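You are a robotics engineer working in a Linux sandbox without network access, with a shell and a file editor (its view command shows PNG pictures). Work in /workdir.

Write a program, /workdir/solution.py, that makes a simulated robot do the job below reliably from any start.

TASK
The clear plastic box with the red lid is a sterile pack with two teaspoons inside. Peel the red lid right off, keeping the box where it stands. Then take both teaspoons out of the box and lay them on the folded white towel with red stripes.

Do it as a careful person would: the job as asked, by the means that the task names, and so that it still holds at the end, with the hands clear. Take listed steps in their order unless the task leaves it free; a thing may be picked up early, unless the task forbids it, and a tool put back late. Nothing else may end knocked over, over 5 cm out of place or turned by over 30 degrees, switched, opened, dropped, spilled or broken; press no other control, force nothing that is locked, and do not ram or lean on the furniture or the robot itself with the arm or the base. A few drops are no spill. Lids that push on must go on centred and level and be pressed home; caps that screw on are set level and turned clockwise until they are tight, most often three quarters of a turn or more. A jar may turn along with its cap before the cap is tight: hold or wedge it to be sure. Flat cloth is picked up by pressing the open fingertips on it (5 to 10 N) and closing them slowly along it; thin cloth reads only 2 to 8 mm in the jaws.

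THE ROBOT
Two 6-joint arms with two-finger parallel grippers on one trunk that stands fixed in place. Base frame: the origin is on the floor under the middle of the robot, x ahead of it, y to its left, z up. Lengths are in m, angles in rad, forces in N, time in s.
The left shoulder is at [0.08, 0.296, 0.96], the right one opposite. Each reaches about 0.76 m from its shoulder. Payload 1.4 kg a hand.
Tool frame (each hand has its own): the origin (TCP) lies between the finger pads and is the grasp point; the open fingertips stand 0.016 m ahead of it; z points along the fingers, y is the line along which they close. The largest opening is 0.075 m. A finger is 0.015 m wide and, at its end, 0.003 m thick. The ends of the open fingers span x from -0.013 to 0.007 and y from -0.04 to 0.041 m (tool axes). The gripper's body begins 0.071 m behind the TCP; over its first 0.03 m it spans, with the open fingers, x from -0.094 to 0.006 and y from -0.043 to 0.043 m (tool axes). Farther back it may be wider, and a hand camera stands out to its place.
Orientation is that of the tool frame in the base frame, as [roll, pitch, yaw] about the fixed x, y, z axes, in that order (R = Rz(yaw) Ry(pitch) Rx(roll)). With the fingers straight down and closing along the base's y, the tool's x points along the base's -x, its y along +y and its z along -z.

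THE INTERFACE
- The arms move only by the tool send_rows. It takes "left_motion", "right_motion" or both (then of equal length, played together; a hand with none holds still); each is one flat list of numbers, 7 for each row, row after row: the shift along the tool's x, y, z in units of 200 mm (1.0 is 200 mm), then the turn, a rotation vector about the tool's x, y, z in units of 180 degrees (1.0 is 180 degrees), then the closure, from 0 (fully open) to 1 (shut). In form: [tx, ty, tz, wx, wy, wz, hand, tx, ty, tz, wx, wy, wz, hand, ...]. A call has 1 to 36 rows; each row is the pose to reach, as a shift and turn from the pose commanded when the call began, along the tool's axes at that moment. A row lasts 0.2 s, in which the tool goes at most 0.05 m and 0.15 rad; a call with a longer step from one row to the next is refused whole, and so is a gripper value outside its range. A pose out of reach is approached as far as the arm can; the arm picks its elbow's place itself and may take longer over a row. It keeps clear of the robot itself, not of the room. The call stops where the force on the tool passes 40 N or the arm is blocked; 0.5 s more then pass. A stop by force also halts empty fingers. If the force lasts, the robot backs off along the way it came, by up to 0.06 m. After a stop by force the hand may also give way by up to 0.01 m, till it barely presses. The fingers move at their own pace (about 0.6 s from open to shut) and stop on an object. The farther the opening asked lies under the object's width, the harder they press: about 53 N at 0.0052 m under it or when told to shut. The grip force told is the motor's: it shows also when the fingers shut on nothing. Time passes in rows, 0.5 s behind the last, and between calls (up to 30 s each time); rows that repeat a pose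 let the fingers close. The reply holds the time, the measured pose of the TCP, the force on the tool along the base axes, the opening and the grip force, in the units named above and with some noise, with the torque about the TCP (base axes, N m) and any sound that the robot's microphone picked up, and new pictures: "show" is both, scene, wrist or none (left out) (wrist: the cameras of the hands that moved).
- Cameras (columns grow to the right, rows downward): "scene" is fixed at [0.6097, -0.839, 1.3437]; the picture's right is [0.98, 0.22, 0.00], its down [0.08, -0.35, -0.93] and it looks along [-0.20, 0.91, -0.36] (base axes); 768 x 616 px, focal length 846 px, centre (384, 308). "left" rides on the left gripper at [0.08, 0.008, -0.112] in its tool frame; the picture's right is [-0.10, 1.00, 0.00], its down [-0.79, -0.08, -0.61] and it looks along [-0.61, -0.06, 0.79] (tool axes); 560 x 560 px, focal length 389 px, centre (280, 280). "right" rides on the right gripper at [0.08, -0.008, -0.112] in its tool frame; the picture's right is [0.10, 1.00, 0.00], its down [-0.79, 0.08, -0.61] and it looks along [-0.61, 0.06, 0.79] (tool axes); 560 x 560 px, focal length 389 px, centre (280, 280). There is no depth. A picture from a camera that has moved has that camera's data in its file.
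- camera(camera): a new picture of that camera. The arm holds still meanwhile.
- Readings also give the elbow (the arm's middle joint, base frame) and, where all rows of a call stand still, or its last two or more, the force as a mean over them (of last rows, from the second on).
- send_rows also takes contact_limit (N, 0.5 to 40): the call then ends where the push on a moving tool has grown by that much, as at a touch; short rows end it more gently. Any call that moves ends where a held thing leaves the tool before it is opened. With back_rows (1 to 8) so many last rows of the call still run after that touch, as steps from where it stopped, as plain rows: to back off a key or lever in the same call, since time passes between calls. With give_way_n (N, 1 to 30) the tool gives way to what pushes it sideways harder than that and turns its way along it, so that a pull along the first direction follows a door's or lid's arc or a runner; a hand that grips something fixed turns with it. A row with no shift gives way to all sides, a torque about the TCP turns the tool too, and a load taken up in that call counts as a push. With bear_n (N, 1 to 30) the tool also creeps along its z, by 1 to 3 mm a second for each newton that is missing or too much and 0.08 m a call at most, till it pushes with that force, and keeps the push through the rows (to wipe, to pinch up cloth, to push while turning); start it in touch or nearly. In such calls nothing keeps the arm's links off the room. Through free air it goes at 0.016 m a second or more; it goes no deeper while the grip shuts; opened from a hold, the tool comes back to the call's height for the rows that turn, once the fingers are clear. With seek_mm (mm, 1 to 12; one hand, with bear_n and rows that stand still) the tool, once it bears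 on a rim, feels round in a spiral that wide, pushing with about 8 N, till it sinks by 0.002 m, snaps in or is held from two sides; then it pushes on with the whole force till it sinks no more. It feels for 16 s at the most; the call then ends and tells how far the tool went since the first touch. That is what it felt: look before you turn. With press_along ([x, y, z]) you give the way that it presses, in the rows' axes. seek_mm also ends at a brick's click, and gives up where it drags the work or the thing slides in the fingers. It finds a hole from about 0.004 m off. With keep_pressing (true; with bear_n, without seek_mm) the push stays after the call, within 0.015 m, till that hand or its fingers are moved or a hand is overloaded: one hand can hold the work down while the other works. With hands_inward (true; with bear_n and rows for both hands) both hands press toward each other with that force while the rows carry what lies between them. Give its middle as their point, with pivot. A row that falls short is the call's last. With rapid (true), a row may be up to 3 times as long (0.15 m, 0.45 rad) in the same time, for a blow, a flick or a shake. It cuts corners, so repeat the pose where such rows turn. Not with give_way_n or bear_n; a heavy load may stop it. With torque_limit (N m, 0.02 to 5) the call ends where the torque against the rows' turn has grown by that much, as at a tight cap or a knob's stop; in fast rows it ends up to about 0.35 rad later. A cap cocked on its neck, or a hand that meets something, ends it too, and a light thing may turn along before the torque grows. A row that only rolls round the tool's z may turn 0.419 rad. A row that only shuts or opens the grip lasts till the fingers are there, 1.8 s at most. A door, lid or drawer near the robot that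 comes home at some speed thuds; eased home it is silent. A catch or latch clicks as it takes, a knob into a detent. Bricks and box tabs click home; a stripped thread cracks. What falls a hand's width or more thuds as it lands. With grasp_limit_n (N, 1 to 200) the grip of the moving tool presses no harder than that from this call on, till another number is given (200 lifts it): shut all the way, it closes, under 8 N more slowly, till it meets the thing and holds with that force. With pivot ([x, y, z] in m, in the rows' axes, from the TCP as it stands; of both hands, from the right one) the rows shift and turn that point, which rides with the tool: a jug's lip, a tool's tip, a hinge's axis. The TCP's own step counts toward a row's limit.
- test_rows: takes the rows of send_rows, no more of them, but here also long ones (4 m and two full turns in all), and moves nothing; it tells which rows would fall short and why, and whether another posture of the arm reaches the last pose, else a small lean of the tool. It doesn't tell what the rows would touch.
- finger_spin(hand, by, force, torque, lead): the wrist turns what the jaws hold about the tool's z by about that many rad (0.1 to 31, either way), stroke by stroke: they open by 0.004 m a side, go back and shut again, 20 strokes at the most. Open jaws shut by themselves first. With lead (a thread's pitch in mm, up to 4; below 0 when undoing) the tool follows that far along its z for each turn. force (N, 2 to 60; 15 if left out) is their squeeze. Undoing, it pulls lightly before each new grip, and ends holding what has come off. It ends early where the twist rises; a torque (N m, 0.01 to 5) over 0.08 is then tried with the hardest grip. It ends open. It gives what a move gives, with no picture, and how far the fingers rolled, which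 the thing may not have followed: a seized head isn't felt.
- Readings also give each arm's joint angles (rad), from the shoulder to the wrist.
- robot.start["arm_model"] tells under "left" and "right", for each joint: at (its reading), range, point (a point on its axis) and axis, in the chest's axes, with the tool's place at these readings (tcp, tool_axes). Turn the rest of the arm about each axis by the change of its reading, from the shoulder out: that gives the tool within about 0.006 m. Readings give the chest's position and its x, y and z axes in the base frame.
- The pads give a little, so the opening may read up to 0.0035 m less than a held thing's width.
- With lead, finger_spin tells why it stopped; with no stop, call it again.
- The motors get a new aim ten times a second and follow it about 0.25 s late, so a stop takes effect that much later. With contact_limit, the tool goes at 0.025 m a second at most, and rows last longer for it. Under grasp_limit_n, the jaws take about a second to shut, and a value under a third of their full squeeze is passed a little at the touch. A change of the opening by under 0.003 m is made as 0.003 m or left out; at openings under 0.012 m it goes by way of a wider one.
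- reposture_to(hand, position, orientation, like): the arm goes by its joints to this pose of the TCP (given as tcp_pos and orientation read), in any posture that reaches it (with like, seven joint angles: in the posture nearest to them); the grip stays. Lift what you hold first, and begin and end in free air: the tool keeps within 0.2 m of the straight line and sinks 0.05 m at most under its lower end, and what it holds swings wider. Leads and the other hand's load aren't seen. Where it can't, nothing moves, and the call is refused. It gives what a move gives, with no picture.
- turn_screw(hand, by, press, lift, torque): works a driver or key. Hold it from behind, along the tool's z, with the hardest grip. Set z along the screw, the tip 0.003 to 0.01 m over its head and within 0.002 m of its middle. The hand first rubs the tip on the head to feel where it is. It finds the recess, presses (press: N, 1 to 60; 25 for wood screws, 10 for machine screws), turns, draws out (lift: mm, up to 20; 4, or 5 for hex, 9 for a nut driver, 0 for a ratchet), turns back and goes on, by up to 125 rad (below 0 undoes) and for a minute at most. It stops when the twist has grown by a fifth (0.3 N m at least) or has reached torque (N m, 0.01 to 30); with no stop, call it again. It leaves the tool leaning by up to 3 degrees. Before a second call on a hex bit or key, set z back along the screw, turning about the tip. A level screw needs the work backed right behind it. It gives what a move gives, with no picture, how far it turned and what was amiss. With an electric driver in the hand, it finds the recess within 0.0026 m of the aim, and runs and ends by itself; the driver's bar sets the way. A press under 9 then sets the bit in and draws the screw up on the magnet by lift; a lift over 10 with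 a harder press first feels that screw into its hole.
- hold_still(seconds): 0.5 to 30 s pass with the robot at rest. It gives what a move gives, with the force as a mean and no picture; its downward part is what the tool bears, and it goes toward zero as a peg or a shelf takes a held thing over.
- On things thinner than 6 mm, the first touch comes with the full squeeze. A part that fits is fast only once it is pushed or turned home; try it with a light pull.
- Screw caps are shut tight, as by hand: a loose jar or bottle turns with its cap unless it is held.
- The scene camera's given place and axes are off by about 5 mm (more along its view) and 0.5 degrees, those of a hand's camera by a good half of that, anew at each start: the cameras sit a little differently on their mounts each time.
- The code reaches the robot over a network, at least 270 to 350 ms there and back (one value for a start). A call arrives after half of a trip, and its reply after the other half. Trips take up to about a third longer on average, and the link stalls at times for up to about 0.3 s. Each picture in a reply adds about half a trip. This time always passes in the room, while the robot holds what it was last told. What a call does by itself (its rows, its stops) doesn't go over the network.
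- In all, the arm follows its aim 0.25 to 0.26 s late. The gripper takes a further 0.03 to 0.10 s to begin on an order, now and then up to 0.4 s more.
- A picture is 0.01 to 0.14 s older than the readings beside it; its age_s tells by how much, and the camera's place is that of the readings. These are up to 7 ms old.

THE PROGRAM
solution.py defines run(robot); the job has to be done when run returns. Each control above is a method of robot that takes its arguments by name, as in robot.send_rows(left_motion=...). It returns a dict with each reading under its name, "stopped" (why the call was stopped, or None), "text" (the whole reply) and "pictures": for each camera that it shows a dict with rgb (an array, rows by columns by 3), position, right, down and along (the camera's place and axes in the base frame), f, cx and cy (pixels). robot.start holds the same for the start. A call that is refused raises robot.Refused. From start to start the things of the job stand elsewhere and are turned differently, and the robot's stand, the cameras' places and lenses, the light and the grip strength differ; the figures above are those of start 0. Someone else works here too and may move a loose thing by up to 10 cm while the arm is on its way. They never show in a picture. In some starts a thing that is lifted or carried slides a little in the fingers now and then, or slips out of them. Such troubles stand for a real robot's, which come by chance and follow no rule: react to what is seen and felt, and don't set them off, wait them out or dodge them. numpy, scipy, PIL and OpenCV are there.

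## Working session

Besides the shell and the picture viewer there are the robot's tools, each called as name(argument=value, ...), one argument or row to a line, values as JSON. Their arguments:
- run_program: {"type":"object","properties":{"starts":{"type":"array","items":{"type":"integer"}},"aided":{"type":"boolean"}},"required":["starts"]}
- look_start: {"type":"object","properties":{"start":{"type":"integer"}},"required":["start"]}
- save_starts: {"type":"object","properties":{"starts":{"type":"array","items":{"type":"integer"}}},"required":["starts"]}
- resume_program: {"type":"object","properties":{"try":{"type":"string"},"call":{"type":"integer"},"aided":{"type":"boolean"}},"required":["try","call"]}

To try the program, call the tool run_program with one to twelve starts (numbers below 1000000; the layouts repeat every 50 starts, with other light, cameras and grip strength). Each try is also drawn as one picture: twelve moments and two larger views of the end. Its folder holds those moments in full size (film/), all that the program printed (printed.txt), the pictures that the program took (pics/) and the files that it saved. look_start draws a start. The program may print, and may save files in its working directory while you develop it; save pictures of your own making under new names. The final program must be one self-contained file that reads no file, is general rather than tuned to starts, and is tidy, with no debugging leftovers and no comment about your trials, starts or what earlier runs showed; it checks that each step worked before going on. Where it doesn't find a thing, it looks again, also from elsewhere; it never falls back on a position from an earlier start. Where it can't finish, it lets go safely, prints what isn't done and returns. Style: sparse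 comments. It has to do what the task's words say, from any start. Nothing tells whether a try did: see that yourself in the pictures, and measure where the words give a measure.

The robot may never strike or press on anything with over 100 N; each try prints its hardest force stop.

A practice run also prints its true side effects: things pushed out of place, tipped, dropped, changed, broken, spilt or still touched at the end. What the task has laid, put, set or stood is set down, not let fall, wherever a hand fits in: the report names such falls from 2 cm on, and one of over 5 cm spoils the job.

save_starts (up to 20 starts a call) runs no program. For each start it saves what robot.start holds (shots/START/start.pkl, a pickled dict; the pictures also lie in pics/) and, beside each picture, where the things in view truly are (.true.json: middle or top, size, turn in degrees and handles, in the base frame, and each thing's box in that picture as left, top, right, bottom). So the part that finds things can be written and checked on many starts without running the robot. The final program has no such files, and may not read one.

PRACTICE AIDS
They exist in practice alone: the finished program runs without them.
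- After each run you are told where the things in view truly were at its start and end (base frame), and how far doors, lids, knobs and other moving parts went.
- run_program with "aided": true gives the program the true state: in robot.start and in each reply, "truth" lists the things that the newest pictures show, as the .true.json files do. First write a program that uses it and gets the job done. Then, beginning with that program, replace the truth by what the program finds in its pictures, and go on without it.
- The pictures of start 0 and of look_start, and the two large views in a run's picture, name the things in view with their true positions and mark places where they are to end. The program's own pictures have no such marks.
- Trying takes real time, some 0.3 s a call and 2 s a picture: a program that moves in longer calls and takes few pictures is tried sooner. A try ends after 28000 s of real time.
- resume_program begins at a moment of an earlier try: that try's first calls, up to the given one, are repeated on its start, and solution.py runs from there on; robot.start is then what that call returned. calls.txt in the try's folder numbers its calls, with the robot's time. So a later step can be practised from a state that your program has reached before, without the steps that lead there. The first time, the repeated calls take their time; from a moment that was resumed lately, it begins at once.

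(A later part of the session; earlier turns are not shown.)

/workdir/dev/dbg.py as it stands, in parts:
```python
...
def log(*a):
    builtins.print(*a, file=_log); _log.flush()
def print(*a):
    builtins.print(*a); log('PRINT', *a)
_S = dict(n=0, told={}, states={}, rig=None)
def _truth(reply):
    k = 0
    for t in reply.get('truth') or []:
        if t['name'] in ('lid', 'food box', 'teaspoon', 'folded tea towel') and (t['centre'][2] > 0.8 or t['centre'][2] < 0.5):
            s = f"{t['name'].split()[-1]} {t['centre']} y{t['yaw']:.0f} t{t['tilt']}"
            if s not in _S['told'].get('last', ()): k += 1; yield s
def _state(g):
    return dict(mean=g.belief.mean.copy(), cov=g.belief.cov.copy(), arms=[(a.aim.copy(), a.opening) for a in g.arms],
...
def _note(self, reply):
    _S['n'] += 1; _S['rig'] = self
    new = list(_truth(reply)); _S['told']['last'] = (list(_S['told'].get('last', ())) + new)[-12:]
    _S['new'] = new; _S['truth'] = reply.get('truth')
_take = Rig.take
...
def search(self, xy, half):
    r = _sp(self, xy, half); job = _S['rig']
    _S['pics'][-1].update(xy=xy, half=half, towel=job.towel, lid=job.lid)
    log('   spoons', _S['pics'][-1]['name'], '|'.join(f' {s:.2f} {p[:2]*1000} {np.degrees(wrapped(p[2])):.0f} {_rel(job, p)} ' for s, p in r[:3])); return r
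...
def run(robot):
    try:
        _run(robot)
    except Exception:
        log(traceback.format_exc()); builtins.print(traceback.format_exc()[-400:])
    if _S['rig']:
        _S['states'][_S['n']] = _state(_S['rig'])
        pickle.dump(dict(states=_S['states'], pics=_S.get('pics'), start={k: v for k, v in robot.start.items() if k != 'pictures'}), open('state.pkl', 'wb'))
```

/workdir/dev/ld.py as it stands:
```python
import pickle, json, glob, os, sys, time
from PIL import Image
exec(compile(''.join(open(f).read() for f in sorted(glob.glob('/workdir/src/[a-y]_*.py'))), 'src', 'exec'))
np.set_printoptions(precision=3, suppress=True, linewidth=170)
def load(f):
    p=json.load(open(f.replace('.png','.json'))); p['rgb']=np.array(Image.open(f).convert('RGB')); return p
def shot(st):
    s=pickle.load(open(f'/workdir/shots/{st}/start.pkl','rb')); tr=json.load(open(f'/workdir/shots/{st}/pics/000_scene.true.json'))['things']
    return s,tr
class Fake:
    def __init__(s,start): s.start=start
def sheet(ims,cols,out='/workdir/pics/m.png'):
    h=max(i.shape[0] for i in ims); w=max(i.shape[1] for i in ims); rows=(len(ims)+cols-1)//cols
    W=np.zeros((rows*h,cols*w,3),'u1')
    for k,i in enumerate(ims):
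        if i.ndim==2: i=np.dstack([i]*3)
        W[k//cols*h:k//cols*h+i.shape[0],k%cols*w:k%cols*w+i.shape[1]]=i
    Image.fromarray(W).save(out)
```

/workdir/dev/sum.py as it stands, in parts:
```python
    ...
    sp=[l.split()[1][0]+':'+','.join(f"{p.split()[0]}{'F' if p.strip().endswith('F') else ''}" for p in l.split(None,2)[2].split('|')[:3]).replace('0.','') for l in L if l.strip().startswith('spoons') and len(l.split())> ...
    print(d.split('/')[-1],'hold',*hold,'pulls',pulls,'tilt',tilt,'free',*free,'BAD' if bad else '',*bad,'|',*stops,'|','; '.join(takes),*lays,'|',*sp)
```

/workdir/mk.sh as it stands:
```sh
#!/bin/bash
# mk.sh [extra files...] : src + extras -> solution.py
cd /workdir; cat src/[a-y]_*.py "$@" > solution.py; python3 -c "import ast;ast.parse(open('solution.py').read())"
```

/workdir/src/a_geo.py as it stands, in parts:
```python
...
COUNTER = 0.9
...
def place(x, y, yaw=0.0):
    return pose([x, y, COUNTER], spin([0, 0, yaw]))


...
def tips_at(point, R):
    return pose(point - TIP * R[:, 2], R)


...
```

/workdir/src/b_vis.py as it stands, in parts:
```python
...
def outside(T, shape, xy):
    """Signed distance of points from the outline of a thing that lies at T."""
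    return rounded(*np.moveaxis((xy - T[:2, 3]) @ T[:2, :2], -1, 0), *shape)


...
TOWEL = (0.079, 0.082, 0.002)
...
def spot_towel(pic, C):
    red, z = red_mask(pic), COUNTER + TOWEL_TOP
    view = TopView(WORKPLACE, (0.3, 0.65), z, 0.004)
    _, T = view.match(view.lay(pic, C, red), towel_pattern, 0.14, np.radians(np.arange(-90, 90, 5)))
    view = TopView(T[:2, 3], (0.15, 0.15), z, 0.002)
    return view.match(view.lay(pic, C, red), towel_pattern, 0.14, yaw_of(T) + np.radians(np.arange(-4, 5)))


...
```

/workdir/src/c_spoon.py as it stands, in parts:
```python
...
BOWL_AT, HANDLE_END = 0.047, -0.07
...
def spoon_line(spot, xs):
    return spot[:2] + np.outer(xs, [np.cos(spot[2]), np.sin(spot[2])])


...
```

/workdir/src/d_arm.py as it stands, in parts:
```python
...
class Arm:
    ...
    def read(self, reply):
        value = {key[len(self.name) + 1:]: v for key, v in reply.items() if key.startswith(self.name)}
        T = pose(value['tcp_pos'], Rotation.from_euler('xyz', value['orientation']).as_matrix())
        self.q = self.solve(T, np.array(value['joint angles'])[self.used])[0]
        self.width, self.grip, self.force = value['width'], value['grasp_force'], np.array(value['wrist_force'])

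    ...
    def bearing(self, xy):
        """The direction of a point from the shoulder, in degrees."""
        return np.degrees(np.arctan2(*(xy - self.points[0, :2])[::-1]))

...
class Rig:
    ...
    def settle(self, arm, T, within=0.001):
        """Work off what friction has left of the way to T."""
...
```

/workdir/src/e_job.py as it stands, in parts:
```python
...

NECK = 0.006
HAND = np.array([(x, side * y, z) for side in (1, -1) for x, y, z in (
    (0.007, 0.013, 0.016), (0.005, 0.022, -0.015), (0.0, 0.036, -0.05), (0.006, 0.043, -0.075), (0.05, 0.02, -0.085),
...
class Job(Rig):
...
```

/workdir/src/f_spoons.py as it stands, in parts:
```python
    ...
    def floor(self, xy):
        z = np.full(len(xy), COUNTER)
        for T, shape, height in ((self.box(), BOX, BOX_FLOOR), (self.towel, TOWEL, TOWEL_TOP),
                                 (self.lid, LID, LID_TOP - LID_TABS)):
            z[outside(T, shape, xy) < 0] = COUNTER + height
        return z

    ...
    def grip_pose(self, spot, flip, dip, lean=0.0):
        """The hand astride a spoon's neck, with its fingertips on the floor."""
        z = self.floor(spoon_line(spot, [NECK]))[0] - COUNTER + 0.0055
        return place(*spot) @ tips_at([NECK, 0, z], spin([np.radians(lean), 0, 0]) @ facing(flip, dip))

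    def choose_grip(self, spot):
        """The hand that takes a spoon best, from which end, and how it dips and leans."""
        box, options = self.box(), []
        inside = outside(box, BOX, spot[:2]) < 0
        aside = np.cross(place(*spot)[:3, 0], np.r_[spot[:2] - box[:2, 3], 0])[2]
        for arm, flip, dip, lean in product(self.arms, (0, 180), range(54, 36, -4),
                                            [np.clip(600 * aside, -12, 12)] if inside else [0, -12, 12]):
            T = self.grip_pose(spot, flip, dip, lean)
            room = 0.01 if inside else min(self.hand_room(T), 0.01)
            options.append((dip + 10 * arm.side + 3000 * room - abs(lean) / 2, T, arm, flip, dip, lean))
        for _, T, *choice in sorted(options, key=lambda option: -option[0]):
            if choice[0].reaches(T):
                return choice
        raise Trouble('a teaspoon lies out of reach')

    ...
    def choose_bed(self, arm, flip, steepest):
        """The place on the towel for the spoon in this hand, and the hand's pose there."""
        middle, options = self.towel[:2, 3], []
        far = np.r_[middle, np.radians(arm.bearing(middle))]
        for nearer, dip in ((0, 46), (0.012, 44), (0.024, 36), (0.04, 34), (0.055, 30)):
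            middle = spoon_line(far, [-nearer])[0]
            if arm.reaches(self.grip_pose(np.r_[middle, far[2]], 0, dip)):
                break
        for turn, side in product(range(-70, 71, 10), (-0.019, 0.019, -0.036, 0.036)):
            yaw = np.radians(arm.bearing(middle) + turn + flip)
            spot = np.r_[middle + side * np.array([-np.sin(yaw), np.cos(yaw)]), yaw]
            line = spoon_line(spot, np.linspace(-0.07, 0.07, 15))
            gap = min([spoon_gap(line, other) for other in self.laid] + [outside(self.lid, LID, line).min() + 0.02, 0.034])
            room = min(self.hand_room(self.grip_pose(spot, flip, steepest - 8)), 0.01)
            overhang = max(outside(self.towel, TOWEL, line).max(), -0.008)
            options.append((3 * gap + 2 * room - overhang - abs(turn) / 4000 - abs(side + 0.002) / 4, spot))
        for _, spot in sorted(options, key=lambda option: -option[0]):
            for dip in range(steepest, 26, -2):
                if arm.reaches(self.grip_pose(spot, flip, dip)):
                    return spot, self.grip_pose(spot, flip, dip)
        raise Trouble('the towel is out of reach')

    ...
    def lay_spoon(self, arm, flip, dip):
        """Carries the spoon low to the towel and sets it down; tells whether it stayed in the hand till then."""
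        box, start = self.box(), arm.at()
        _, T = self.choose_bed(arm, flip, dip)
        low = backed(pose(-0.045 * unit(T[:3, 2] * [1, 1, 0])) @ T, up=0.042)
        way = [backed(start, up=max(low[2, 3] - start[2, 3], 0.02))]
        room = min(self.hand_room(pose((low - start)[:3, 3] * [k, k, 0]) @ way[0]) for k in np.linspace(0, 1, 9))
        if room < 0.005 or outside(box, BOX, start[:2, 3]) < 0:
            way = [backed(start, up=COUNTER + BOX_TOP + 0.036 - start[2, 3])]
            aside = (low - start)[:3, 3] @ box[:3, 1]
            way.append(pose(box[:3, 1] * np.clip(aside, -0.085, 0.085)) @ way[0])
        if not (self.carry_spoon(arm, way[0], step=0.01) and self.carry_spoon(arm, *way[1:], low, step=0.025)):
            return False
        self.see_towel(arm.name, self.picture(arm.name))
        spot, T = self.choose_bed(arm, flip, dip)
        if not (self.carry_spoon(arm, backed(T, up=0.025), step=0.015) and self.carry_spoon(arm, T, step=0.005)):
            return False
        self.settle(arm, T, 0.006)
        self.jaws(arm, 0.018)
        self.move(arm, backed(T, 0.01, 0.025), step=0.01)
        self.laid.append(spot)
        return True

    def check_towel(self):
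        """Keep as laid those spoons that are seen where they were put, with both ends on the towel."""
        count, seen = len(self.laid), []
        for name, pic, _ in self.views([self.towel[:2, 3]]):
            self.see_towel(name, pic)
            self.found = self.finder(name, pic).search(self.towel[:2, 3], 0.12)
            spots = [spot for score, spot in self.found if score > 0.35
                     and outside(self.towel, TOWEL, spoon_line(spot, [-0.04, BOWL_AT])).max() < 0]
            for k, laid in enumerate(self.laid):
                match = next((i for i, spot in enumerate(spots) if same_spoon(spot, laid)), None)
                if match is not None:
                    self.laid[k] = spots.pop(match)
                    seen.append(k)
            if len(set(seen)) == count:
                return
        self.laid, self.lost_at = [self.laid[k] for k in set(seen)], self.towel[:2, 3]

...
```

run_program(
  starts=[72,77,67,68,60,71],
  aided=true,
)

```text
start 72: the program ran to its end; ended at 248 s after 129 calls; force stops 0; side effects: none; picture: runs/039_start72/film.png
truly, at the start (base frame, m): food box middle [0.55, 0.13, 0.93], turned 0.0 degrees; teaspoon middle [0.55, 0.142, 0.912], turned 1.0 degrees; folded tea towel middle [0.617, -0.077, 0.908], turned 148.0 degrees; teaspoon middle [0.55, 0.118, 0.911], turned 1.0 degrees; lid middle [0.55, 0.13, 0.959], turned 0.0 degrees; cutlery drawer middle [0.623, 0.406, 0.726], slid to 0.0 (shut 0.0, open 0.42); mug middle [0.72, 0.315, 0.947], turned -150.0 degrees; crockery cupboard door middle [0.427, -0.182, 0.475], turned to 0.0 degrees (shut 0.0, open 100.0)
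truly, at the end (base frame, m): food box middle [0.541, 0.124, 0.93], turned 0.0 degrees; teaspoon middle [0.596, -0.076, 0.924], turned 1.0 degrees; folded tea towel middle [0.617, -0.079, 0.908], turned 149.0 degrees; teaspoon middle [0.592, -0.025, 0.921], turned -14.0 degrees; lid middle [0.571, -0.314, 0.918], turned -123.0 degrees; mug middle [0.72, 0.315, 0.947], turned -150.0 degrees; cutlery drawer middle [0.623, 0.406, 0.726], slid to 0.0 (shut 0.0, open 0.42)
truly, parts that move: cutlery drawer slides from 0 (shut) to 420 (open) mm: 0 at the start, 0 to 0 on the way, 0 at the end; crockery cupboard door turns from 0 (shut) to 100 (open) degrees: 0 at the start, 0 to 0 on the way, 0 at the end; kettle switch turns from 0 (shut) to 14 (open) degrees: 0 at the start, 0 to 0 on the way, 0 at the end

start 77: the program ran to its end; ended at 220 s after 113 calls; force stops 0; side effects: none; picture: runs/039_start77/film.png
truly, at the start (base frame, m): food box middle [0.55, 0.08, 0.93], turned 0.0 degrees; teaspoon middle [0.55, 0.092, 0.912], turned 1.0 degrees; folded tea towel middle [0.579, -0.14, 0.908], turned 124.0 degrees; teaspoon middle [0.55, 0.068, 0.911], turned 1.0 degrees; lid middle [0.55, 0.08, 0.959], turned 0.0 degrees; cutlery drawer middle [0.623, 0.356, 0.726], slid to 0.0 (shut 0.0, open 0.42); mug middle [0.72, 0.265, 0.947], turned -150.0 degrees; crockery cupboard door middle [0.427, -0.232, 0.475], turned to 0.0 degrees (shut 0.0, open 100.0)
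truly, at the end (base frame, m): food box middle [0.552, 0.079, 0.93], turned -2.0 degrees; teaspoon middle [0.531, -0.136, 0.923], turned -16.0 degrees; folded tea towel middle [0.58, -0.14, 0.908], turned 124.0 degrees; teaspoon middle [0.567, -0.092, 0.921], turned -33.0 degrees; lid middle [0.572, -0.38, 0.918], turned -97.0 degrees; mug middle [0.72, 0.265, 0.947], turned -150.0 degrees; cutlery drawer middle [0.623, 0.356, 0.726], slid to 0.0 (shut 0.0, open 0.42)
truly, parts that move: cutlery drawer slides from 0 (shut) to 420 (open) mm: 0 at the start, 0 to 0 on the way, 0 at the end; crockery cupboard door turns from 0 (shut) to 100 (open) degrees: 0 at the start, 0 to 0 on the way, 0 at the end

start 67: the program ran to its end; ended at 209 s after 109 calls; force stops 0; side effects: none; picture: runs/039_start67/film.png
truly, at the start (base frame, m): food box middle [0.55, 0.13, 0.93], turned 0.0 degrees; teaspoon middle [0.55, 0.142, 0.912], turned 1.0 degrees; folded tea towel middle [0.497, -0.218, 0.908], turned -103.0 degrees; teaspoon middle [0.55, 0.118, 0.911], turned 1.0 degrees; lid middle [0.55, 0.13, 0.959], turned 0.0 degrees; cutlery drawer middle [0.623, 0.406, 0.726], slid to 0.0 (shut 0.0, open 0.42); turner middle [0.67, 0.233, 0.718], turned 0.0 degrees; cutlery tray middle [0.64, 0.49, 0.733], turned -90.0 degrees; mug middle [0.72, 0.315, 0.947], turned -150.0 degrees; crockery cupboard door middle [0.427, -0.182, 0.475], turned to 0.0 degrees (shut 0.0, open 100.0)
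truly, at the end (base frame, m): food box middle [0.55, 0.13, 0.93], turned 0.0 degrees; teaspoon middle [0.49, -0.184, 0.924], turned -50.0 degrees; folded tea towel middle [0.498, -0.219, 0.908], turned -103.0 degrees; teaspoon middle [0.46, -0.211, 0.924], turned -62.0 degrees; mug middle [0.72, 0.315, 0.947], turned -150.0 degrees
truly, parts that move: cutlery drawer slides from 0 (shut) to 420 (open) mm: 0 at the start, 0 to 0 on the way, 0 at the end; crockery cupboard door turns from 0 (shut) to 100 (open) degrees: 0 at the start, 0 to 0 on the way, 0 at the end

start 68: the program ran to its end; ended at 192 s after 101 calls; force stops 0; side effects: none; picture: runs/039_start68/film.png
truly, at the start (base frame, m): food box middle [0.55, 0.13, 0.93], turned 0.0 degrees; teaspoon middle [0.55, 0.142, 0.912], turned 1.0 degrees; folded tea towel middle [0.615, -0.053, 0.908], turned 138.0 degrees; teaspoon middle [0.55, 0.118, 0.911], turned 1.0 degrees; lid middle [0.55, 0.13, 0.959], turned 0.0 degrees; cutlery drawer middle [0.623, 0.406, 0.726], slid to 0.0 (shut 0.0, open 0.42); mug middle [0.72, 0.315, 0.947], turned -150.0 degrees; crockery cupboard door middle [0.427, -0.182, 0.475], turned to 0.0 degrees (shut 0.0, open 100.0)
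truly, at the end (base frame, m): food box middle [0.544, 0.128, 0.93], turned -5.0 degrees; teaspoon middle [0.575, -0.06, 0.923], turned -25.0 degrees; folded tea towel middle [0.617, -0.054, 0.908], turned 138.0 degrees; teaspoon middle [0.593, -0.018, 0.922], turned -27.0 degrees; lid middle [0.544, -0.259, 0.918], turned -15.0 degrees; mug middle [0.72, 0.315, 0.947], turned -150.0 degrees; cutlery drawer middle [0.623, 0.406, 0.726], slid to 0.0 (shut 0.0, open 0.42)
truly, parts that move: cutlery drawer slides from 0 (shut) to 420 (open) mm: 0 at the start, 0 to 0 on the way, 0 at the end; crockery cupboard door turns from 0 (shut) to 100 (open) degrees: 0 at the start, 0 to 0 on the way, 0 at the end; kettle switch turns from 0 (shut) to 14 (open) degrees: 0 at the start, 0 to 0 on the way, 0 at the end

start 60: the program ran to its end; ended at 200 s after 105 calls; force stops 0; side effects: none; picture: runs/039_start60/film.png
truly, at the start (base frame, m): food box middle [0.55, 0.13, 0.93], turned 0.0 degrees; teaspoon middle [0.55, 0.142, 0.912], turned 1.0 degrees; folded tea towel middle [0.597, -0.061, 0.908], turned -2.0 degrees; teaspoon middle [0.55, 0.118, 0.911], turned 1.0 degrees; lid middle [0.55, 0.13, 0.959], turned 0.0 degrees; cutlery drawer middle [0.623, 0.406, 0.726], slid to 0.0 (shut 0.0, open 0.42); mug middle [0.72, 0.315, 0.947], turned -150.0 degrees; crockery cupboard door middle [0.427, -0.182, 0.475], turned to 0.0 degrees (shut 0.0, open 100.0)
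truly, at the end (base frame, m): food box middle [0.552, 0.126, 0.93], turned -4.0 degrees; teaspoon middle [0.583, -0.025, 0.924], turned -31.0 degrees; folded tea towel middle [0.597, -0.061, 0.908], turned -2.0 degrees; teaspoon middle [0.582, -0.069, 0.924], turned -34.0 degrees; lid middle [0.571, -0.236, 0.918], turned -25.0 degrees; mug middle [0.72, 0.315, 0.947], turned -150.0 degrees
truly, parts that move: cutlery drawer slides from 0 (shut) to 420 (open) mm: 0 at the start, 0 to 0 on the way, 0 at the end; crockery cupboard door turns from 0 (shut) to 100 (open) degrees: 0 at the start, 0 to 0 on the way, 0 at the end; kettle switch turns from 0 (shut) to 14 (open) degrees: 0 at the start, 0 to 0 on the way, 0 at the end

start 71: the program ran to its end; ended at 199 s after 104 calls; force stops 0; side effects: none; picture: runs/039_start71/film.png
truly, at the start (base frame, m): food box middle [0.55, 0.18, 0.93], turned 0.0 degrees; teaspoon middle [0.55, 0.192, 0.912], turned 1.0 degrees; folded tea towel middle [0.467, -0.123, 0.908], turned -42.0 degrees; teaspoon middle [0.55, 0.168, 0.911], turned 1.0 degrees; lid middle [0.55, 0.18, 0.959], turned 0.0 degrees; cutlery drawer middle [0.623, 0.456, 0.726], slid to 0.0 (shut 0.0, open 0.42); turner middle [0.67, 0.283, 0.718], turned 0.0 degrees; mug middle [0.72, 0.365, 0.947], turned -150.0 degrees; cutlery tray middle [0.64, 0.54, 0.733], turned -90.0 degrees; mug middle [0.73, 0.24, 0.947], turned 160.0 degrees
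truly, at the end (base frame, m): food box middle [0.551, 0.181, 0.93], turned 0.0 degrees; teaspoon middle [0.487, -0.087, 0.924], turned -45.0 degrees; folded tea towel middle [0.468, -0.124, 0.908], turned -42.0 degrees; teaspoon middle [0.451, -0.129, 0.924], turned -43.0 degrees; mug middle [0.72, 0.365, 0.947], turned -150.0 degrees
truly, parts that move: cutlery drawer slides from 0 (shut) to 420 (open) mm: 0 at the start, 0 to 0 on the way, 0 at the end; kettle switch turns from 0 (shut) to 14 (open) degrees: 0 at the start, 0 to 0 on the way, 0 at the end
```

```bash
cd /workdir && python3 dev/sum.py 039 | cut -c1-380; python3 -c "
from PIL import Image
ims=[Image.open(f'runs/039_start{s}/film.png').crop((60,600,580,1000)) for s in (72,77,68)]
W=Image.new('RGB',(1560,400))
for i,m in enumerate(ims): W.paste(m,(520*i,0))
W.save('pics/m.png')"
```

```text
039_start60 hold 69.6 pulls 7 tilt 6 free 63.7  | lay_lid/move:left | (left, 0, 54) 0.61 d=12,-2,-3; (left, 0, 54) 0.63 d=5,-0,2 z32/46 z25/43 | l:66,63,21F r:50,30F,28F r:47,32F,30F l:53,31F,22F r:56,50
039_start67 hold 69.0 pulls 6 tilt 5 free 65.8  | lay_lid/move:left | (left, 0, 54) 0.61 d=12,-1,-1; (left, 0, 54) 0.61 d=4,1,1 z27/39 z27/41 | l:63,59 r:57,27F,26F l:54,30,20F r:56,52,22F
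039_start68 hold 68.8 pulls 6 tilt 7 free 68.0  | | (left, 0, 54) 0.58 d=7,2,-1; (left, 0, 54) 0.52 d=3,4,3 z22/43 z27/45 | l:62,58,36F r:44,31F,29F l:43,36F,24F r:48,45,32F
039_start71 hold 68.8 pulls 7 tilt 4 free 66.9  | lay_lid/move:left | (left, 0, 54) 0.58 d=8,1,-2; (left, 0, 54) 0.58 d=9,2,-0 z27/53 z25/54 | l:53,51,19F r:60,22F,18F l:51,28,21F r:58,56
039_start72 hold 69.4 pulls 7 tilt 3 free 68.8 BAD lay_spoon lay_spoon | lay_lid/move:left carry_spoon/move:left carry_spoon/move:left | (left, 0, 54) 0.62 d=-1,-5,-4; (left, 0, 54) 0.57 d=-4,-4,0; (left, 0, 54) 0.56 d=2,-5,-1; (left, 0, 54) 0.63 d=4,-4,0 z23/36 z27/46 | l:61,58,32 r:50,26F,19F r:52,29F,29F l:44,35F,25F l:52,31F,23F l:49,31F,31 l:51,30F,26F r:50,43,25F r:50,44,
039_start77 hold 67.3 70.5 pulls 8 tilt 6 free 69.7  | lay_lid/move:left | (left, 0, 54) 0.64 d=2,5,-2; (left, 0, 54) 0.56 d=-2,7,2 z24/37 z27/41 | l:63,61,27F r:51,27F,15F l:47,32F,28F r:47,40 r:55,42,30F l:54,52
```

View /workdir/pics/m.png

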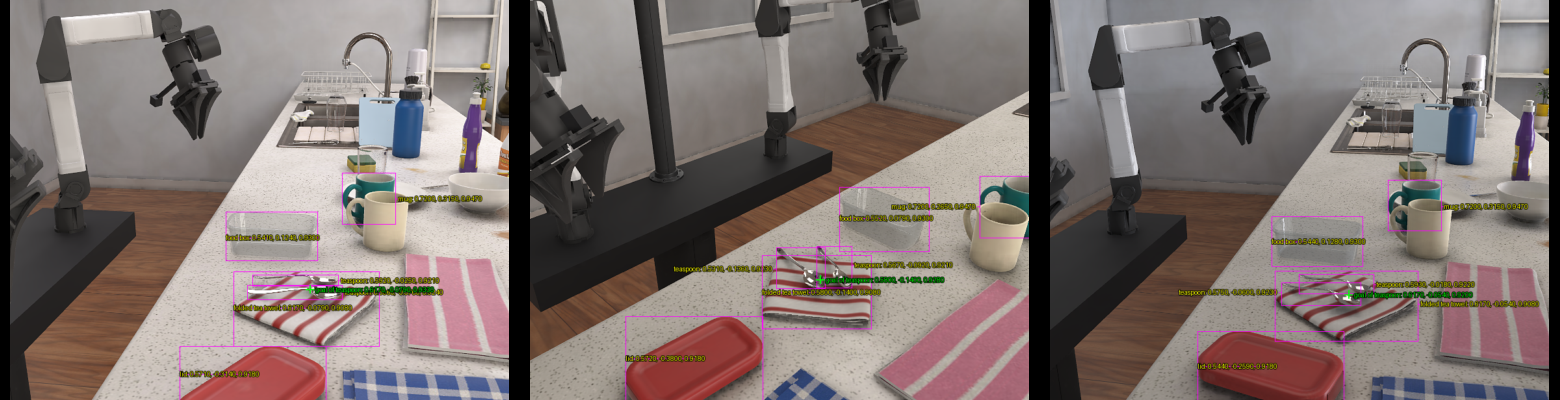

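```bash
cd /workdir && cat > dev/r4.py <<'E'
exec(open('/workdir/dev/ld.py').read())
np.set_printoptions(precision=0)
for r in sorted(glob.glob(f'runs/{sys.argv[1]}_start*')):
    if r.endswith('038_start72'): continue
    st=pickle.load(open(r+'/state.pkl','rb')); job=Job(Fake(st['start'])); out=[]
    for p in st['pics']:
        t=[t for t in p['truth'] or [] if t['name']=='folded tea towel']
        if not t or p['name']=='scene' or p['why'] not in ('lay_spoon','look_at','look_from'): continue
        sc,T=spot_towel(p['pic'],p['C'])
        if sc<0.3: continue
        b=np.radians(job.left.bearing(T[:2,3])); d=(T[:2,3]-t[0]['centre'][:2])*1000
        d=np.array([d@[np.cos(b),np.sin(b)], d@[-np.sin(b),np.cos(b)]])
        out.append(f"{p['name'][0]}{'*' if p['why']=='lay_spoon' else ''}{sc*100:.0f}:{d[0]:.0f},{d[1]:.0f}")
    print(r[5:],' '.join(out))
E
python3 dev/r4.py '03[89]'
```

```text
038_start50 r59:-6,5 r33:-13,41 r44:-4,-26 r70:-7,-9 l60:-4,10 l58:-11,9 l*46:-3,5 r67:0,-6 l54:-12,7 l*42:-3,4 r62:-1,-2
038_start51 r33:13,-8 r65:5,-12 r64:-1,-2 l*55:-5,-1 r69:-1,-6 l*49:-4,-0 r65:-1,-6 r61:1,-7 l60:-6,1
038_start53 r46:-17,-4 r62:4,-8 r59:-2,1 l*46:4,5 r61:3,-12 r69:4,-7 l*44:0,9 r61:3,-8
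038_start67 r66:-7,-26 r70:3,-9 r73:2,-1 l*41:-3,-4 r69:-0,-4 l*32:-3,-1 r64:0,-1
038_start77 r71:3,-11 r62:-15,-24 r79:-17,-12 l41:-26,2 l*31:-18,-11 r72:-14,-11 l40:-26,3 r66:-14,-11
039_start60 r32:-28,24 r39:6,-29 r60:-3,-8 r33:-24,38 l32:-2,9 r54:-2,-20 l62:-12,10 l*46:-6,4 r55:-2,-10 r58:3,-14 l62:-12,10 l*42:-8,3 r49:-2,-10
039_start67 r66:-2,-22 r71:4,-7 r74:2,-1 r68:-0,-4 r63:1,-3
039_start68 r61:17,-16 r34:-7,34 r54:18,-37 r75:-16,-17 r38:-8,20 r67:-18,-26 l47:-18,9 l*32:-15,-8 r69:-12,-14 l49:-17,9 r62:-14,-17
039_start71 r73:7,-26 r53:2,-20 r48:7,0 l*50:-1,-0 r75:4,-7 l*45:-3,3 r67:4,-7
039_start72 r42:-34,-23 r57:-5,-41 r69:-6,-20 r41:21,-33 l43:-16,-3 l*42:-10,-1 r64:-9,-21 r65:-4,-25 l62:-7,-5 l55:-3,-2 l55:-8,-3 l55:-8,-3 l*34:-11,-8 r60:-9,-23 r63:-4,-27 l54:-8,-7
039_start77 r71:3,-14 r62:17,-34 r79:-17,-15 l40:-28,0 r72:-14,-12 l36:-27,1 r68:-14,-12 r68:-9,-14 l48:-19,-6
```

```bash
cd /workdir && awk '/lid_lies_aside/{f=1} f' runs/039_start72/log.txt | grep -E -B1 "T: |stopped" | grep -v "^--\|spoons\|see_towel\|look_at\|park" | sed 's/ \[[0-9.]*\] / /; s/lid [^;]*;*//; s/towel [^;]*;*//; s/lead=.*w=/w=/; s/teaspoon/sp/g' | tr -s ' ' | grep -v "T: *$" | cut -c1-130 | head -50
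```

```text
#71 take_spoon/jaws L tip=[ 3.3 6.3 11.5] dip=53 w=4.7 g=22 
 T: sp [0.545, 0.136, 0.912] y3 t25
#72 carry_spoon/move L tip=[ 2.8 5.5 88. ] dip=53 w=4.7 g=22 
 T: box [0.543, 0.124, 0.93] y1 t0; sp [0.544, 0.136, 0.988] y3 t25; sp [0.544, 0.116, 0.911] y2 t13
#73 carry_spoon/move L tip=[ 28. -166.6 68.4] dip=42 w=4.7 g=22 
 T: sp [0.572, -0.029, 0.964] y-43 t24
 T: sp [0.572, -0.028, 0.964] y-43 t24
#75 carry_spoon/move L tip=[ 52. -210.3 51.1] dip=35 w=4.7 g=22 
 T: sp [0.593, -0.077, 0.944] y-2 t26; 
#76 carry_spoon/move L tip=[ 55.9 -210. 33.3] dip=35 w=4.3 g=21 
 T: sp [0.595, -0.077, 0.928] y1 t31; 
#77 lay_spoon/settle L tip=[ 57.1 -212.5 29.8] dip=35 w=4.3 g=20 
 T: sp [0.596, -0.078, 0.925] y1 t34; 
#78 lay_spoon/settle L tip=[ 57.2 -212.1 30.6] dip=34 w=4.3 g=20 
 T: sp [0.596, -0.078, 0.925] y1 t35; 
#79 lay_spoon/settle L tip=[ 55.8 -212.4 29.5] dip=35 w=4.0 g=20 
 T: box [0.543, 0.124, 0.93] y1 t0; sp [0.595, -0.078, 0.925] y1 t36
#80 lay_spoon/settle L tip=[ 56.4 -210.5 29.2] dip=35 w=4.0 g=19 
 T: sp [0.595, -0.078, 0.925] y2 t37; sp [0.544, 0.116, 0.911] y2 t13
#81 lay_spoon/jaws L tip=[ 54.2 -208.9 23.3] dip=36 w=18.0 g=0 
 T: sp [0.595, -0.075, 0.924] y2 t18
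#97 take_spoon/jaws L tip=[ 4.3 -11.5 11.3] dip=53 w=5.0 g=19 
 T: sp [0.544, 0.115, 0.911] y3 t10
 take ('left', 0, 54) refit 0.57 [-7. -1.1 -1.7] d=-4,-4,0
#98 carry_spoon/move L tip=[ 3. -10.8 70.1] dip=54 w=0.0 g=42 stopped in row 8 (left hand): the held thing left the tool; the comm
 T: box [0.543, 0.124, 0.93] y0 t0; sp [0.543, 0.12, 0.911] y2 t13
#105 take_spoon/jaws L tip=[10.6 -9.9 10.6] dip=53 w=4.7 g=20 
 T: sp [0.543, 0.118, 0.911] y2 t1
 take ('left', 0, 54) refit 0.56 [-0. -0.1 -1.4] d=2,-5,-1
#106 carry_spoon/move L tip=[11.3 -9.6 51.7] dip=54 w=0.0 g=42 stopped in row 5 (left hand): the held thing left the tool; the com
 T: sp [0.543, 0.119, 0.911] y-1 t1
 T: sp [0.543, 0.119, 0.911] y-1 t0
#113 take_spoon/jaws L tip=[10.8 -9.3 10.7] dip=53 w=4.7 g=21 
 T: sp [0.543, 0.118, 0.911] y-1 t2
#114 carry_spoon/move L tip=[10.6 -9.1 84.6] dip=53 w=4.7 g=21 
 T: box [0.541, 0.124, 0.93] y0 t0; sp [0.542, 0.119, 0.985] y0 t2
#115 carry_spoon/move L tip=[ 24.2 -147.3 63.4] dip=46 w=4.7 g=22 
 T: sp [0.556, -0.015, 0.96] y-14 t11
 T: sp [0.595, -0.075, 0.924] y2 t18
#117 carry_spoon/move L tip=[ 65. -160.8 51.6] dip=43 w=4.7 g=22 
 T: sp [0.594, -0.029, 0.947] y-15 t12
#118 carry_spoon/move L tip=[ 61.1 -160.6 26.9] dip=46 w=4.7 g=22 
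 T: sp [0.596, -0.076, 0.924] y1 t18; sp [0.591, -0.026, 0.923] y-15 t10
#119 lay_spoon/jaws L tip=[ 61.2 -160.5 27. ] dip=46 w=17.7 g=0 
 T: sp [0.592, -0.025, 0.921] y-14 t13
```

```bash
cd /workdir && cat > dev/bx.py <<'E'
import sys,re,glob,math
for d in sorted(glob.glob(f'/workdir/runs/{sys.argv[1]}_start*'), key=lambda d:int(d.split('start')[1])):
    last=None; who=''; out=[]; tl=None; recent=[]
    for l in open(d+'/log.txt'):
        if l.startswith('#'): who=l.split()[0]+l.split()[2].split('/')[0]+l.split()[3]
        m=re.search(r'box \[([^\]]*)\] y(-?\d+) t(\d+)',l)
        if m:
            p=[float(x)*1000 for x in m.group(1).split(',')]+[int(m.group(2))]
            if last and (math.hypot(p[0]-last[0],p[1]-last[1])>3.5 or abs(p[3]-last[3])>3): out.append(f'{who}:{p[0]-last[0]:.0f},{p[1]-last[1]:.0f},{p[3]-last[3]}')
            last=p
        m=re.search(r'towel \[([^\]]*)\] y(-?\d+)',l)
        if m:
            p=[float(x)*1000 for x in m.group(1).split(',')]
            if tl and math.hypot(p[0]-tl[0],p[1]-tl[1])>3.5: out.append(f'TOWEL{who}:{p[0]-tl[0]:.0f},{p[1]-tl[1]:.0f}')
            tl=p
    print(d.split('/')[-1],*out)
E
python3 dev/bx.py '03[89]' | cut -c1-250
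```

```text
038_start50
038_start51 #47free_lidL:1,-1,4 TOWEL#54lay_lidR:-4,-2 #88take_spoonL:7,-2,-1 #89take_spoonL:2,-3,0
038_start53 #44free_lidR:0,4,-1
039_start60 #43gR:2,-3,0
038_start67 #46free_lidL:3,0,5 #69take_spoonL:4,0,0
039_start67 #48free_lidL:1,-1,4
039_start68 #43free_lidR:-3,-3,0
039_start71 #47free_lidR:1,4,0 #48free_lidR:-3,-3,-2
038_start72 #50open_handL:9,-1,3 TOWEL#78carry_spoonL:4,-2 TOWEL#85parkL:3,-2 TOWEL#138carry_spoonL:10,-6 TOWEL#139carry_spoonL:3,-2
039_start72 #44free_lidR:-4,-2,1
038_start77 #45free_lidR:-4,2,2
039_start77
```

```bash
cd /workdir && python3 - <<'E'
p='/workdir/src/f_spoons.py'; s=open(p).read()
s=s.replace("""        z = self.floor(spoon_line(spot, [NECK]))[0] - COUNTER + 0.0055
        return place(*spot) @ tips_at([NECK, 0, z],""","""        z = self.floor(spot[None, :2])[0] - COUNTER + 0.0055
        return place(*spot) @ tips_at([0, 0, z],""")
s=s.replace("astride a spoon's neck","astride a spoon's middle")
s=s.replace("""        middle, options = self.towel[:2, 3], []
        far = np.r_[middle, np.radians(arm.bearing(middle))]
        for nearer, dip in ((0, 46), (0.012, 44), (0.024, 36), (0.04, 34), (0.055, 30)):
            middle = spoon_line(far, [-nearer])[0]
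""","""        far, options = np.r_[self.towel[:2, 3], np.radians(arm.bearing(self.towel[:2, 3]))], []
        for ahead, dip in ((0.008, 40), (0.002, 36), (-0.008, 34), (-0.025, 32), (-0.045, 30)):
            middle = spoon_line(far, [ahead])[0]
""")
s=s.replace("abs(turn) / 4000","abs(turn) / 2500")
s=s.replace("overhang = max(outside(self.towel, TOWEL, line).max(), -0.008)","overhang = max(outside(self.towel, TOWEL, line).max(), -0.004)")
s=s.replace("dip + 10 * arm.side + 3000 * room","dip + 100 * arm.side * spot[1] + 3000 * room")
s=s.replace("self.settle(arm, T, 0.006)","self.settle(arm, T, 0.012)")
s=s.replace("[-0.04, BOWL_AT]","[-0.045, BOWL_AT]")
open(p,'w').write(s)
p='/workdir/src/e_job.py'; s=open(p).read()
s=s.replace("NECK = 0.006\n","")
open(p,'w').write(s)
p='/workdir/dev/dbg.py'; s=open(p).read()
s=s.replace("""    if _S['rig']:
""","""    if _S['rig']:
        job = _S['rig']; tr = getattr(job, 'end_truth', None) or _S.get('seen', {})
        t = _S.get('towel')
        if t:
            T = place(*t['centre'][:2], np.radians(t['yaw'])); out = []
            for sp in _S.get('spoons', []):
                spot = np.r_[sp['centre'][:2], np.radians(sp['yaw'])]
                out.append(f"{np.round(outside(T, TOWEL, spoon_line(spot, [-0.07, 0, 0.07])) * 1000)} z{sp['centre'][2]}")
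            log('END', *out)
""")
s=s.replace("""    _S['new'] = new;""","""    for t in reply.get('truth') or []:
        if t['name'] == 'folded tea towel': _S['towel'] = t
    sp = [t for t in reply.get('truth') or [] if t['name'] == 'teaspoon' and t['centre'][2] > 0.85]
    if len(sp) == 2: _S['spoons'] = sp
    _S['new'] = new;""")
open(p,'w').write(s)
p='/workdir/dev/sum.py'; s=open(p).read()
s=s.replace("*lays,'|',*sp)","*lays,'|',*[re.sub(r' +',' ',l.replace('.','')) for l in L if l.startswith('END')],'|',*sp)")
open(p,'w').write(s)
E
./mk.sh dev/dbg.py
```

```text
(no output)
```

run_program(
  starts=[122,127,52,54,55,56,57,58],
  aided=true,
)

```text
start 122: the program ran to its end; ended at 196 s after 100 calls; force stops 0; side effects: none; picture: runs/040_start122/film.png
truly, at the start (base frame, m): food box middle [0.55, 0.13, 0.93], turned 0.0 degrees; teaspoon middle [0.55, 0.142, 0.912], turned 1.0 degrees; folded tea towel middle [0.617, -0.077, 0.908], turned 148.0 degrees; teaspoon middle [0.55, 0.118, 0.911], turned 1.0 degrees; lid middle [0.55, 0.13, 0.959], turned 0.0 degrees; cutlery drawer middle [0.623, 0.406, 0.726], slid to 0.0 (shut 0.0, open 0.42); mug middle [0.72, 0.315, 0.947], turned -150.0 degrees; crockery cupboard door middle [0.427, -0.182, 0.475], turned to 0.0 degrees (shut 0.0, open 100.0)
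truly, at the end (base frame, m): food box middle [0.545, 0.13, 0.93], turned -1.0 degrees; teaspoon middle [0.588, -0.083, 0.924], turned -34.0 degrees; folded tea towel middle [0.617, -0.078, 0.908], turned 148.0 degrees; teaspoon middle [0.623, -0.053, 0.924], turned -37.0 degrees; lid middle [0.556, -0.262, 0.918], turned -18.0 degrees; mug middle [0.72, 0.315, 0.947], turned -150.0 degrees
truly, parts that move: cutlery drawer slides from 0 (shut) to 420 (open) mm: 0 at the start, 0 to 0 on the way, 0 at the end; crockery cupboard door turns from 0 (shut) to 100 (open) degrees: 0 at the start, 0 to 0 on the way, 0 at the end; kettle switch turns from 0 (shut) to 14 (open) degrees: 0 at the start, 0 to 0 on the way, 0 at the end

start 127: the program ran to its end; ended at 204 s after 105 calls; force stops 0; side effects: none; picture: runs/040_start127/film.png
truly, at the start (base frame, m): food box middle [0.55, 0.08, 0.93], turned 0.0 degrees; teaspoon middle [0.55, 0.092, 0.912], turned 1.0 degrees; folded tea towel middle [0.579, -0.14, 0.908], turned 124.0 degrees; teaspoon middle [0.55, 0.068, 0.911], turned 1.0 degrees; lid middle [0.55, 0.08, 0.959], turned 0.0 degrees; cutlery drawer middle [0.623, 0.356, 0.726], slid to 0.0 (shut 0.0, open 0.42); mug middle [0.72, 0.265, 0.947], turned -150.0 degrees; crockery cupboard door middle [0.427, -0.232, 0.475], turned to 0.0 degrees (shut 0.0, open 100.0)
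truly, at the end (base frame, m): food box middle [0.547, 0.082, 0.93], turned 2.0 degrees; teaspoon middle [0.552, -0.155, 0.924], turned -43.0 degrees; folded tea towel middle [0.577, -0.139, 0.908], turned 123.0 degrees; teaspoon middle [0.578, -0.135, 0.924], turned -48.0 degrees; lid middle [0.585, -0.383, 0.918], turned -101.0 degrees; mug middle [0.72, 0.265, 0.947], turned -150.0 degrees
truly, parts that move: cutlery drawer slides from 0 (shut) to 420 (open) mm: 0 at the start, 0 to 0 on the way, 0 at the end; crockery cupboard door turns from 0 (shut) to 100 (open) degrees: 0 at the start, 0 to 0 on the way, 0 at the end; kettle switch turns from 0 (shut) to 14 (open) degrees: 0 at the start, 0 to 0 on the way, 0 at the end

start 52: the program ran to its end; ended at 187 s after 100 calls; force stops 0; side effects: none; picture: runs/040_start52/film.png
truly, at the start (base frame, m): food box middle [0.5, 0.13, 0.93], turned 0.0 degrees; teaspoon middle [0.5, 0.142, 0.912], turned 1.0 degrees; folded tea towel middle [0.465, -0.166, 0.908], turned 66.0 degrees; teaspoon middle [0.5, 0.118, 0.911], turned 1.0 degrees; cutlery drawer middle [0.573, 0.406, 0.726], slid to 0.0 (shut 0.0, open 0.42); lid middle [0.5, 0.13, 0.959], turned 0.0 degrees; mug middle [0.67, 0.315, 0.947], turned -150.0 degrees; side plate middle [0.72, 0.485, 0.91], turned -90.0 degrees; mug middle [0.68, 0.19, 0.947], turned 160.0 degrees
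truly, at the end (base frame, m): food box middle [0.501, 0.133, 0.93], turned 1.0 degrees; teaspoon middle [0.439, -0.177, 0.924], turned -49.0 degrees; folded tea towel middle [0.46, -0.168, 0.908], turned 68.0 degrees; teaspoon middle [0.47, -0.157, 0.924], turned -54.0 degrees; mug middle [0.67, 0.315, 0.947], turned -150.0 degrees; mug middle [0.68, 0.19, 0.947], turned 160.0 degrees; side plate middle [0.72, 0.485, 0.91], turned -90.0 degrees
truly, parts that move: cutlery drawer slides from 0 (shut) to 420 (open) mm: 0 at the start, 0 to 0 on the way, 0 at the end; kettle switch turns from 0 (shut) to 14 (open) degrees: 0 at the start, 0 to 0 on the way, 0 at the end

start 54: the program ran to its end; ended at 190 s after 102 calls; force stops 0; side effects: none; picture: runs/040_start54/film.png
truly, at the start (base frame, m): food box middle [0.55, 0.13, 0.93], turned 0.0 degrees; teaspoon middle [0.55, 0.142, 0.912], turned 1.0 degrees; folded tea towel middle [0.514, -0.089, 0.908], turned 107.0 degrees; teaspoon middle [0.55, 0.118, 0.911], turned 1.0 degrees; lid middle [0.55, 0.13, 0.959], turned 0.0 degrees; cutlery drawer middle [0.623, 0.406, 0.726], slid to 0.0 (shut 0.0, open 0.42); turner middle [0.67, 0.233, 0.718], turned 0.0 degrees; cutlery tray middle [0.64, 0.49, 0.733], turned -90.0 degrees; mug middle [0.72, 0.315, 0.947], turned -150.0 degrees; crockery cupboard door middle [0.427, -0.182, 0.475], turned to 0.0 degrees (shut 0.0, open 100.0)
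truly, at the end (base frame, m): food box middle [0.553, 0.128, 0.93], turned 1.0 degrees; teaspoon middle [0.516, -0.068, 0.924], turned -39.0 degrees; folded tea towel middle [0.516, -0.091, 0.908], turned 107.0 degrees; teaspoon middle [0.505, -0.111, 0.924], turned -43.0 degrees; lid middle [0.572, -0.297, 0.918], turned -91.0 degrees; mug middle [0.72, 0.315, 0.947], turned -150.0 degrees
truly, parts that move: cutlery drawer slides from 0 (shut) to 420 (open) mm: 0 at the start, 0 to 0 on the way, 0 at the end; crockery cupboard door turns from 0 (shut) to 100 (open) degrees: 0 at the start, 0 to 0 on the way, 0 at the end

start 55: the program ran to its end; ended at 191 s after 100 calls; force stops 0; side effects: none; picture: runs/040_start55/film.png
truly, at the start (base frame, m): food box middle [0.5, 0.13, 0.93], turned 0.0 degrees; teaspoon middle [0.5, 0.142, 0.912], turned 1.0 degrees; folded tea towel middle [0.435, -0.205, 0.908], turned -4.0 degrees; teaspoon middle [0.5, 0.118, 0.911], turned 1.0 degrees; cutlery drawer middle [0.573, 0.406, 0.726], slid to 0.0 (shut 0.0, open 0.42); lid middle [0.5, 0.13, 0.959], turned 0.0 degrees; mug middle [0.67, 0.315, 0.947], turned -150.0 degrees; mug middle [0.68, 0.19, 0.947], turned 160.0 degrees
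truly, at the end (base frame, m): food box middle [0.499, 0.129, 0.93], turned 0.0 degrees; teaspoon middle [0.424, -0.212, 0.924], turned -52.0 degrees; folded tea towel middle [0.436, -0.207, 0.908], turned -3.0 degrees; teaspoon middle [0.471, -0.186, 0.924], turned -56.0 degrees; mug middle [0.67, 0.315, 0.947], turned -150.0 degrees; mug middle [0.68, 0.19, 0.947], turned 160.0 degrees; side plate middle [0.72, 0.485, 0.91], turned -90.0 degrees
truly, parts that move: cutlery drawer slides from 0 (shut) to 420 (open) mm: 0 at the start, 0 to 0 on the way, 0 at the end; kettle switch turns from 0 (shut) to 14 (open) degrees: 0 at the start, 0 to 0 on the way, 0 at the end

start 56: the program ran to its end; ended at 193 s after 100 calls; force stops 0; side effects: none; picture: runs/040_start56/film.png
truly, at the start (base frame, m): food box middle [0.55, 0.13, 0.93], turned 0.0 degrees; teaspoon middle [0.55, 0.142, 0.912], turned 1.0 degrees; folded tea towel middle [0.468, -0.109, 0.908], turned 111.0 degrees; teaspoon middle [0.55, 0.118, 0.911], turned 1.0 degrees; lid middle [0.55, 0.13, 0.959], turned 0.0 degrees; cutlery drawer middle [0.623, 0.406, 0.726], slid to 0.0 (shut 0.0, open 0.42); turner middle [0.67, 0.233, 0.718], turned 0.0 degrees; cutlery tray middle [0.64, 0.49, 0.733], turned -90.0 degrees; wooden spoon middle [0.67, 0.295, 0.716], turned 0.0 degrees; mug middle [0.72, 0.315, 0.947], turned -150.0 degrees; crockery cupboard door middle [0.427, -0.182, 0.475], turned to 0.0 degrees (shut 0.0, open 100.0)
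truly, at the end (base frame, m): food box middle [0.546, 0.131, 0.93], turned -2.0 degrees; teaspoon middle [0.468, -0.089, 0.924], turned -44.0 degrees; folded tea towel middle [0.461, -0.11, 0.908], turned 111.0 degrees; teaspoon middle [0.447, -0.125, 0.924], turned -48.0 degrees; mug middle [0.72, 0.315, 0.947], turned -150.0 degrees
truly, parts that move: cutlery drawer slides from 0 (shut) to 420 (open) mm: 0 at the start, 0 to 0 on the way, 0 at the end; crockery cupboard door turns from 0 (shut) to 100 (open) degrees: 0 at the start, 0 to 0 on the way, 0 at the end; kettle switch turns from 0 (shut) to 14 (open) degrees: 0 at the start, 0 to 0 on the way, 0 at the end

start 57: the program ran to its end; ended at 196 s after 105 calls; force stops 0; side effects: none; picture: runs/040_start57/film.png
truly, at the start (base frame, m): food box middle [0.5, 0.08, 0.93], turned 0.0 degrees; teaspoon middle [0.5, 0.092, 0.912], turned 1.0 degrees; folded tea towel middle [0.444, -0.088, 0.908], turned 82.0 degrees; teaspoon middle [0.5, 0.068, 0.911], turned 1.0 degrees; lid middle [0.5, 0.08, 0.959], turned 0.0 degrees; cutlery drawer middle [0.573, 0.356, 0.726], slid to 0.0 (shut 0.0, open 0.42); mug middle [0.67, 0.265, 0.947], turned -150.0 degrees; mug middle [0.68, 0.14, 0.947], turned 160.0 degrees; crockery cupboard door middle [0.377, -0.232, 0.475], turned to 0.0 degrees (shut 0.0, open 100.0)
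truly, at the end (base frame, m): food box middle [0.499, 0.081, 0.93], turned -3.0 degrees; teaspoon middle [0.419, -0.097, 0.924], turned -44.0 degrees; folded tea towel middle [0.444, -0.088, 0.908], turned 82.0 degrees; teaspoon middle [0.447, -0.065, 0.924], turned -45.0 degrees; lid middle [0.509, -0.271, 0.918], turned -21.0 degrees; mug middle [0.67, 0.265, 0.947], turned -150.0 degrees; cutlery drawer middle [0.573, 0.356, 0.726], slid to 0.0 (shut 0.0, open 0.42); side plate middle [0.72, 0.435, 0.91], turned -90.0 degrees
truly, parts that move: cutlery drawer slides from 0 (shut) to 420 (open) mm: 0 at the start, 0 to 0 on the way, 0 at the end; crockery cupboard door turns from 0 (shut) to 100 (open) degrees: 0 at the start, 0 to 0 on the way, 0 at the end

start 58: the program ran to its end; ended at 200 s after 104 calls; force stops 0; side effects: none; picture: runs/040_start58/film.png
truly, at the start (base frame, m): food box middle [0.5, 0.13, 0.93], turned 0.0 degrees; teaspoon middle [0.5, 0.142, 0.912], turned 1.0 degrees; folded tea towel middle [0.454, -0.058, 0.908], turned -78.0 degrees; teaspoon middle [0.5, 0.118, 0.911], turned 1.0 degrees; lid middle [0.5, 0.13, 0.959], turned 0.0 degrees; cutlery drawer middle [0.573, 0.406, 0.726], slid to 0.0 (shut 0.0, open 0.42); mug middle [0.67, 0.315, 0.947], turned -150.0 degrees; mug middle [0.68, 0.19, 0.947], turned 160.0 degrees
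truly, at the end (base frame, m): food box middle [0.501, 0.131, 0.93], turned 0.0 degrees; teaspoon middle [0.442, -0.076, 0.924], turned -41.0 degrees; folded tea towel middle [0.456, -0.06, 0.908], turned -78.0 degrees; teaspoon middle [0.464, -0.051, 0.924], turned -46.0 degrees; lid middle [0.505, -0.247, 0.918], turned -20.0 degrees; mug middle [0.67, 0.315, 0.947], turned -150.0 degrees; cutlery drawer middle [0.573, 0.406, 0.726], slid to 0.0 (shut 0.0, open 0.42); mug middle [0.68, 0.19, 0.947], turned 160.0 degrees; side plate middle [0.72, 0.485, 0.91], turned -90.0 degrees
truly, parts that move: cutlery drawer slides from 0 (shut) to 420 (open) mm: 0 at the start, 0 to 0 on the way, 0 at the end
```

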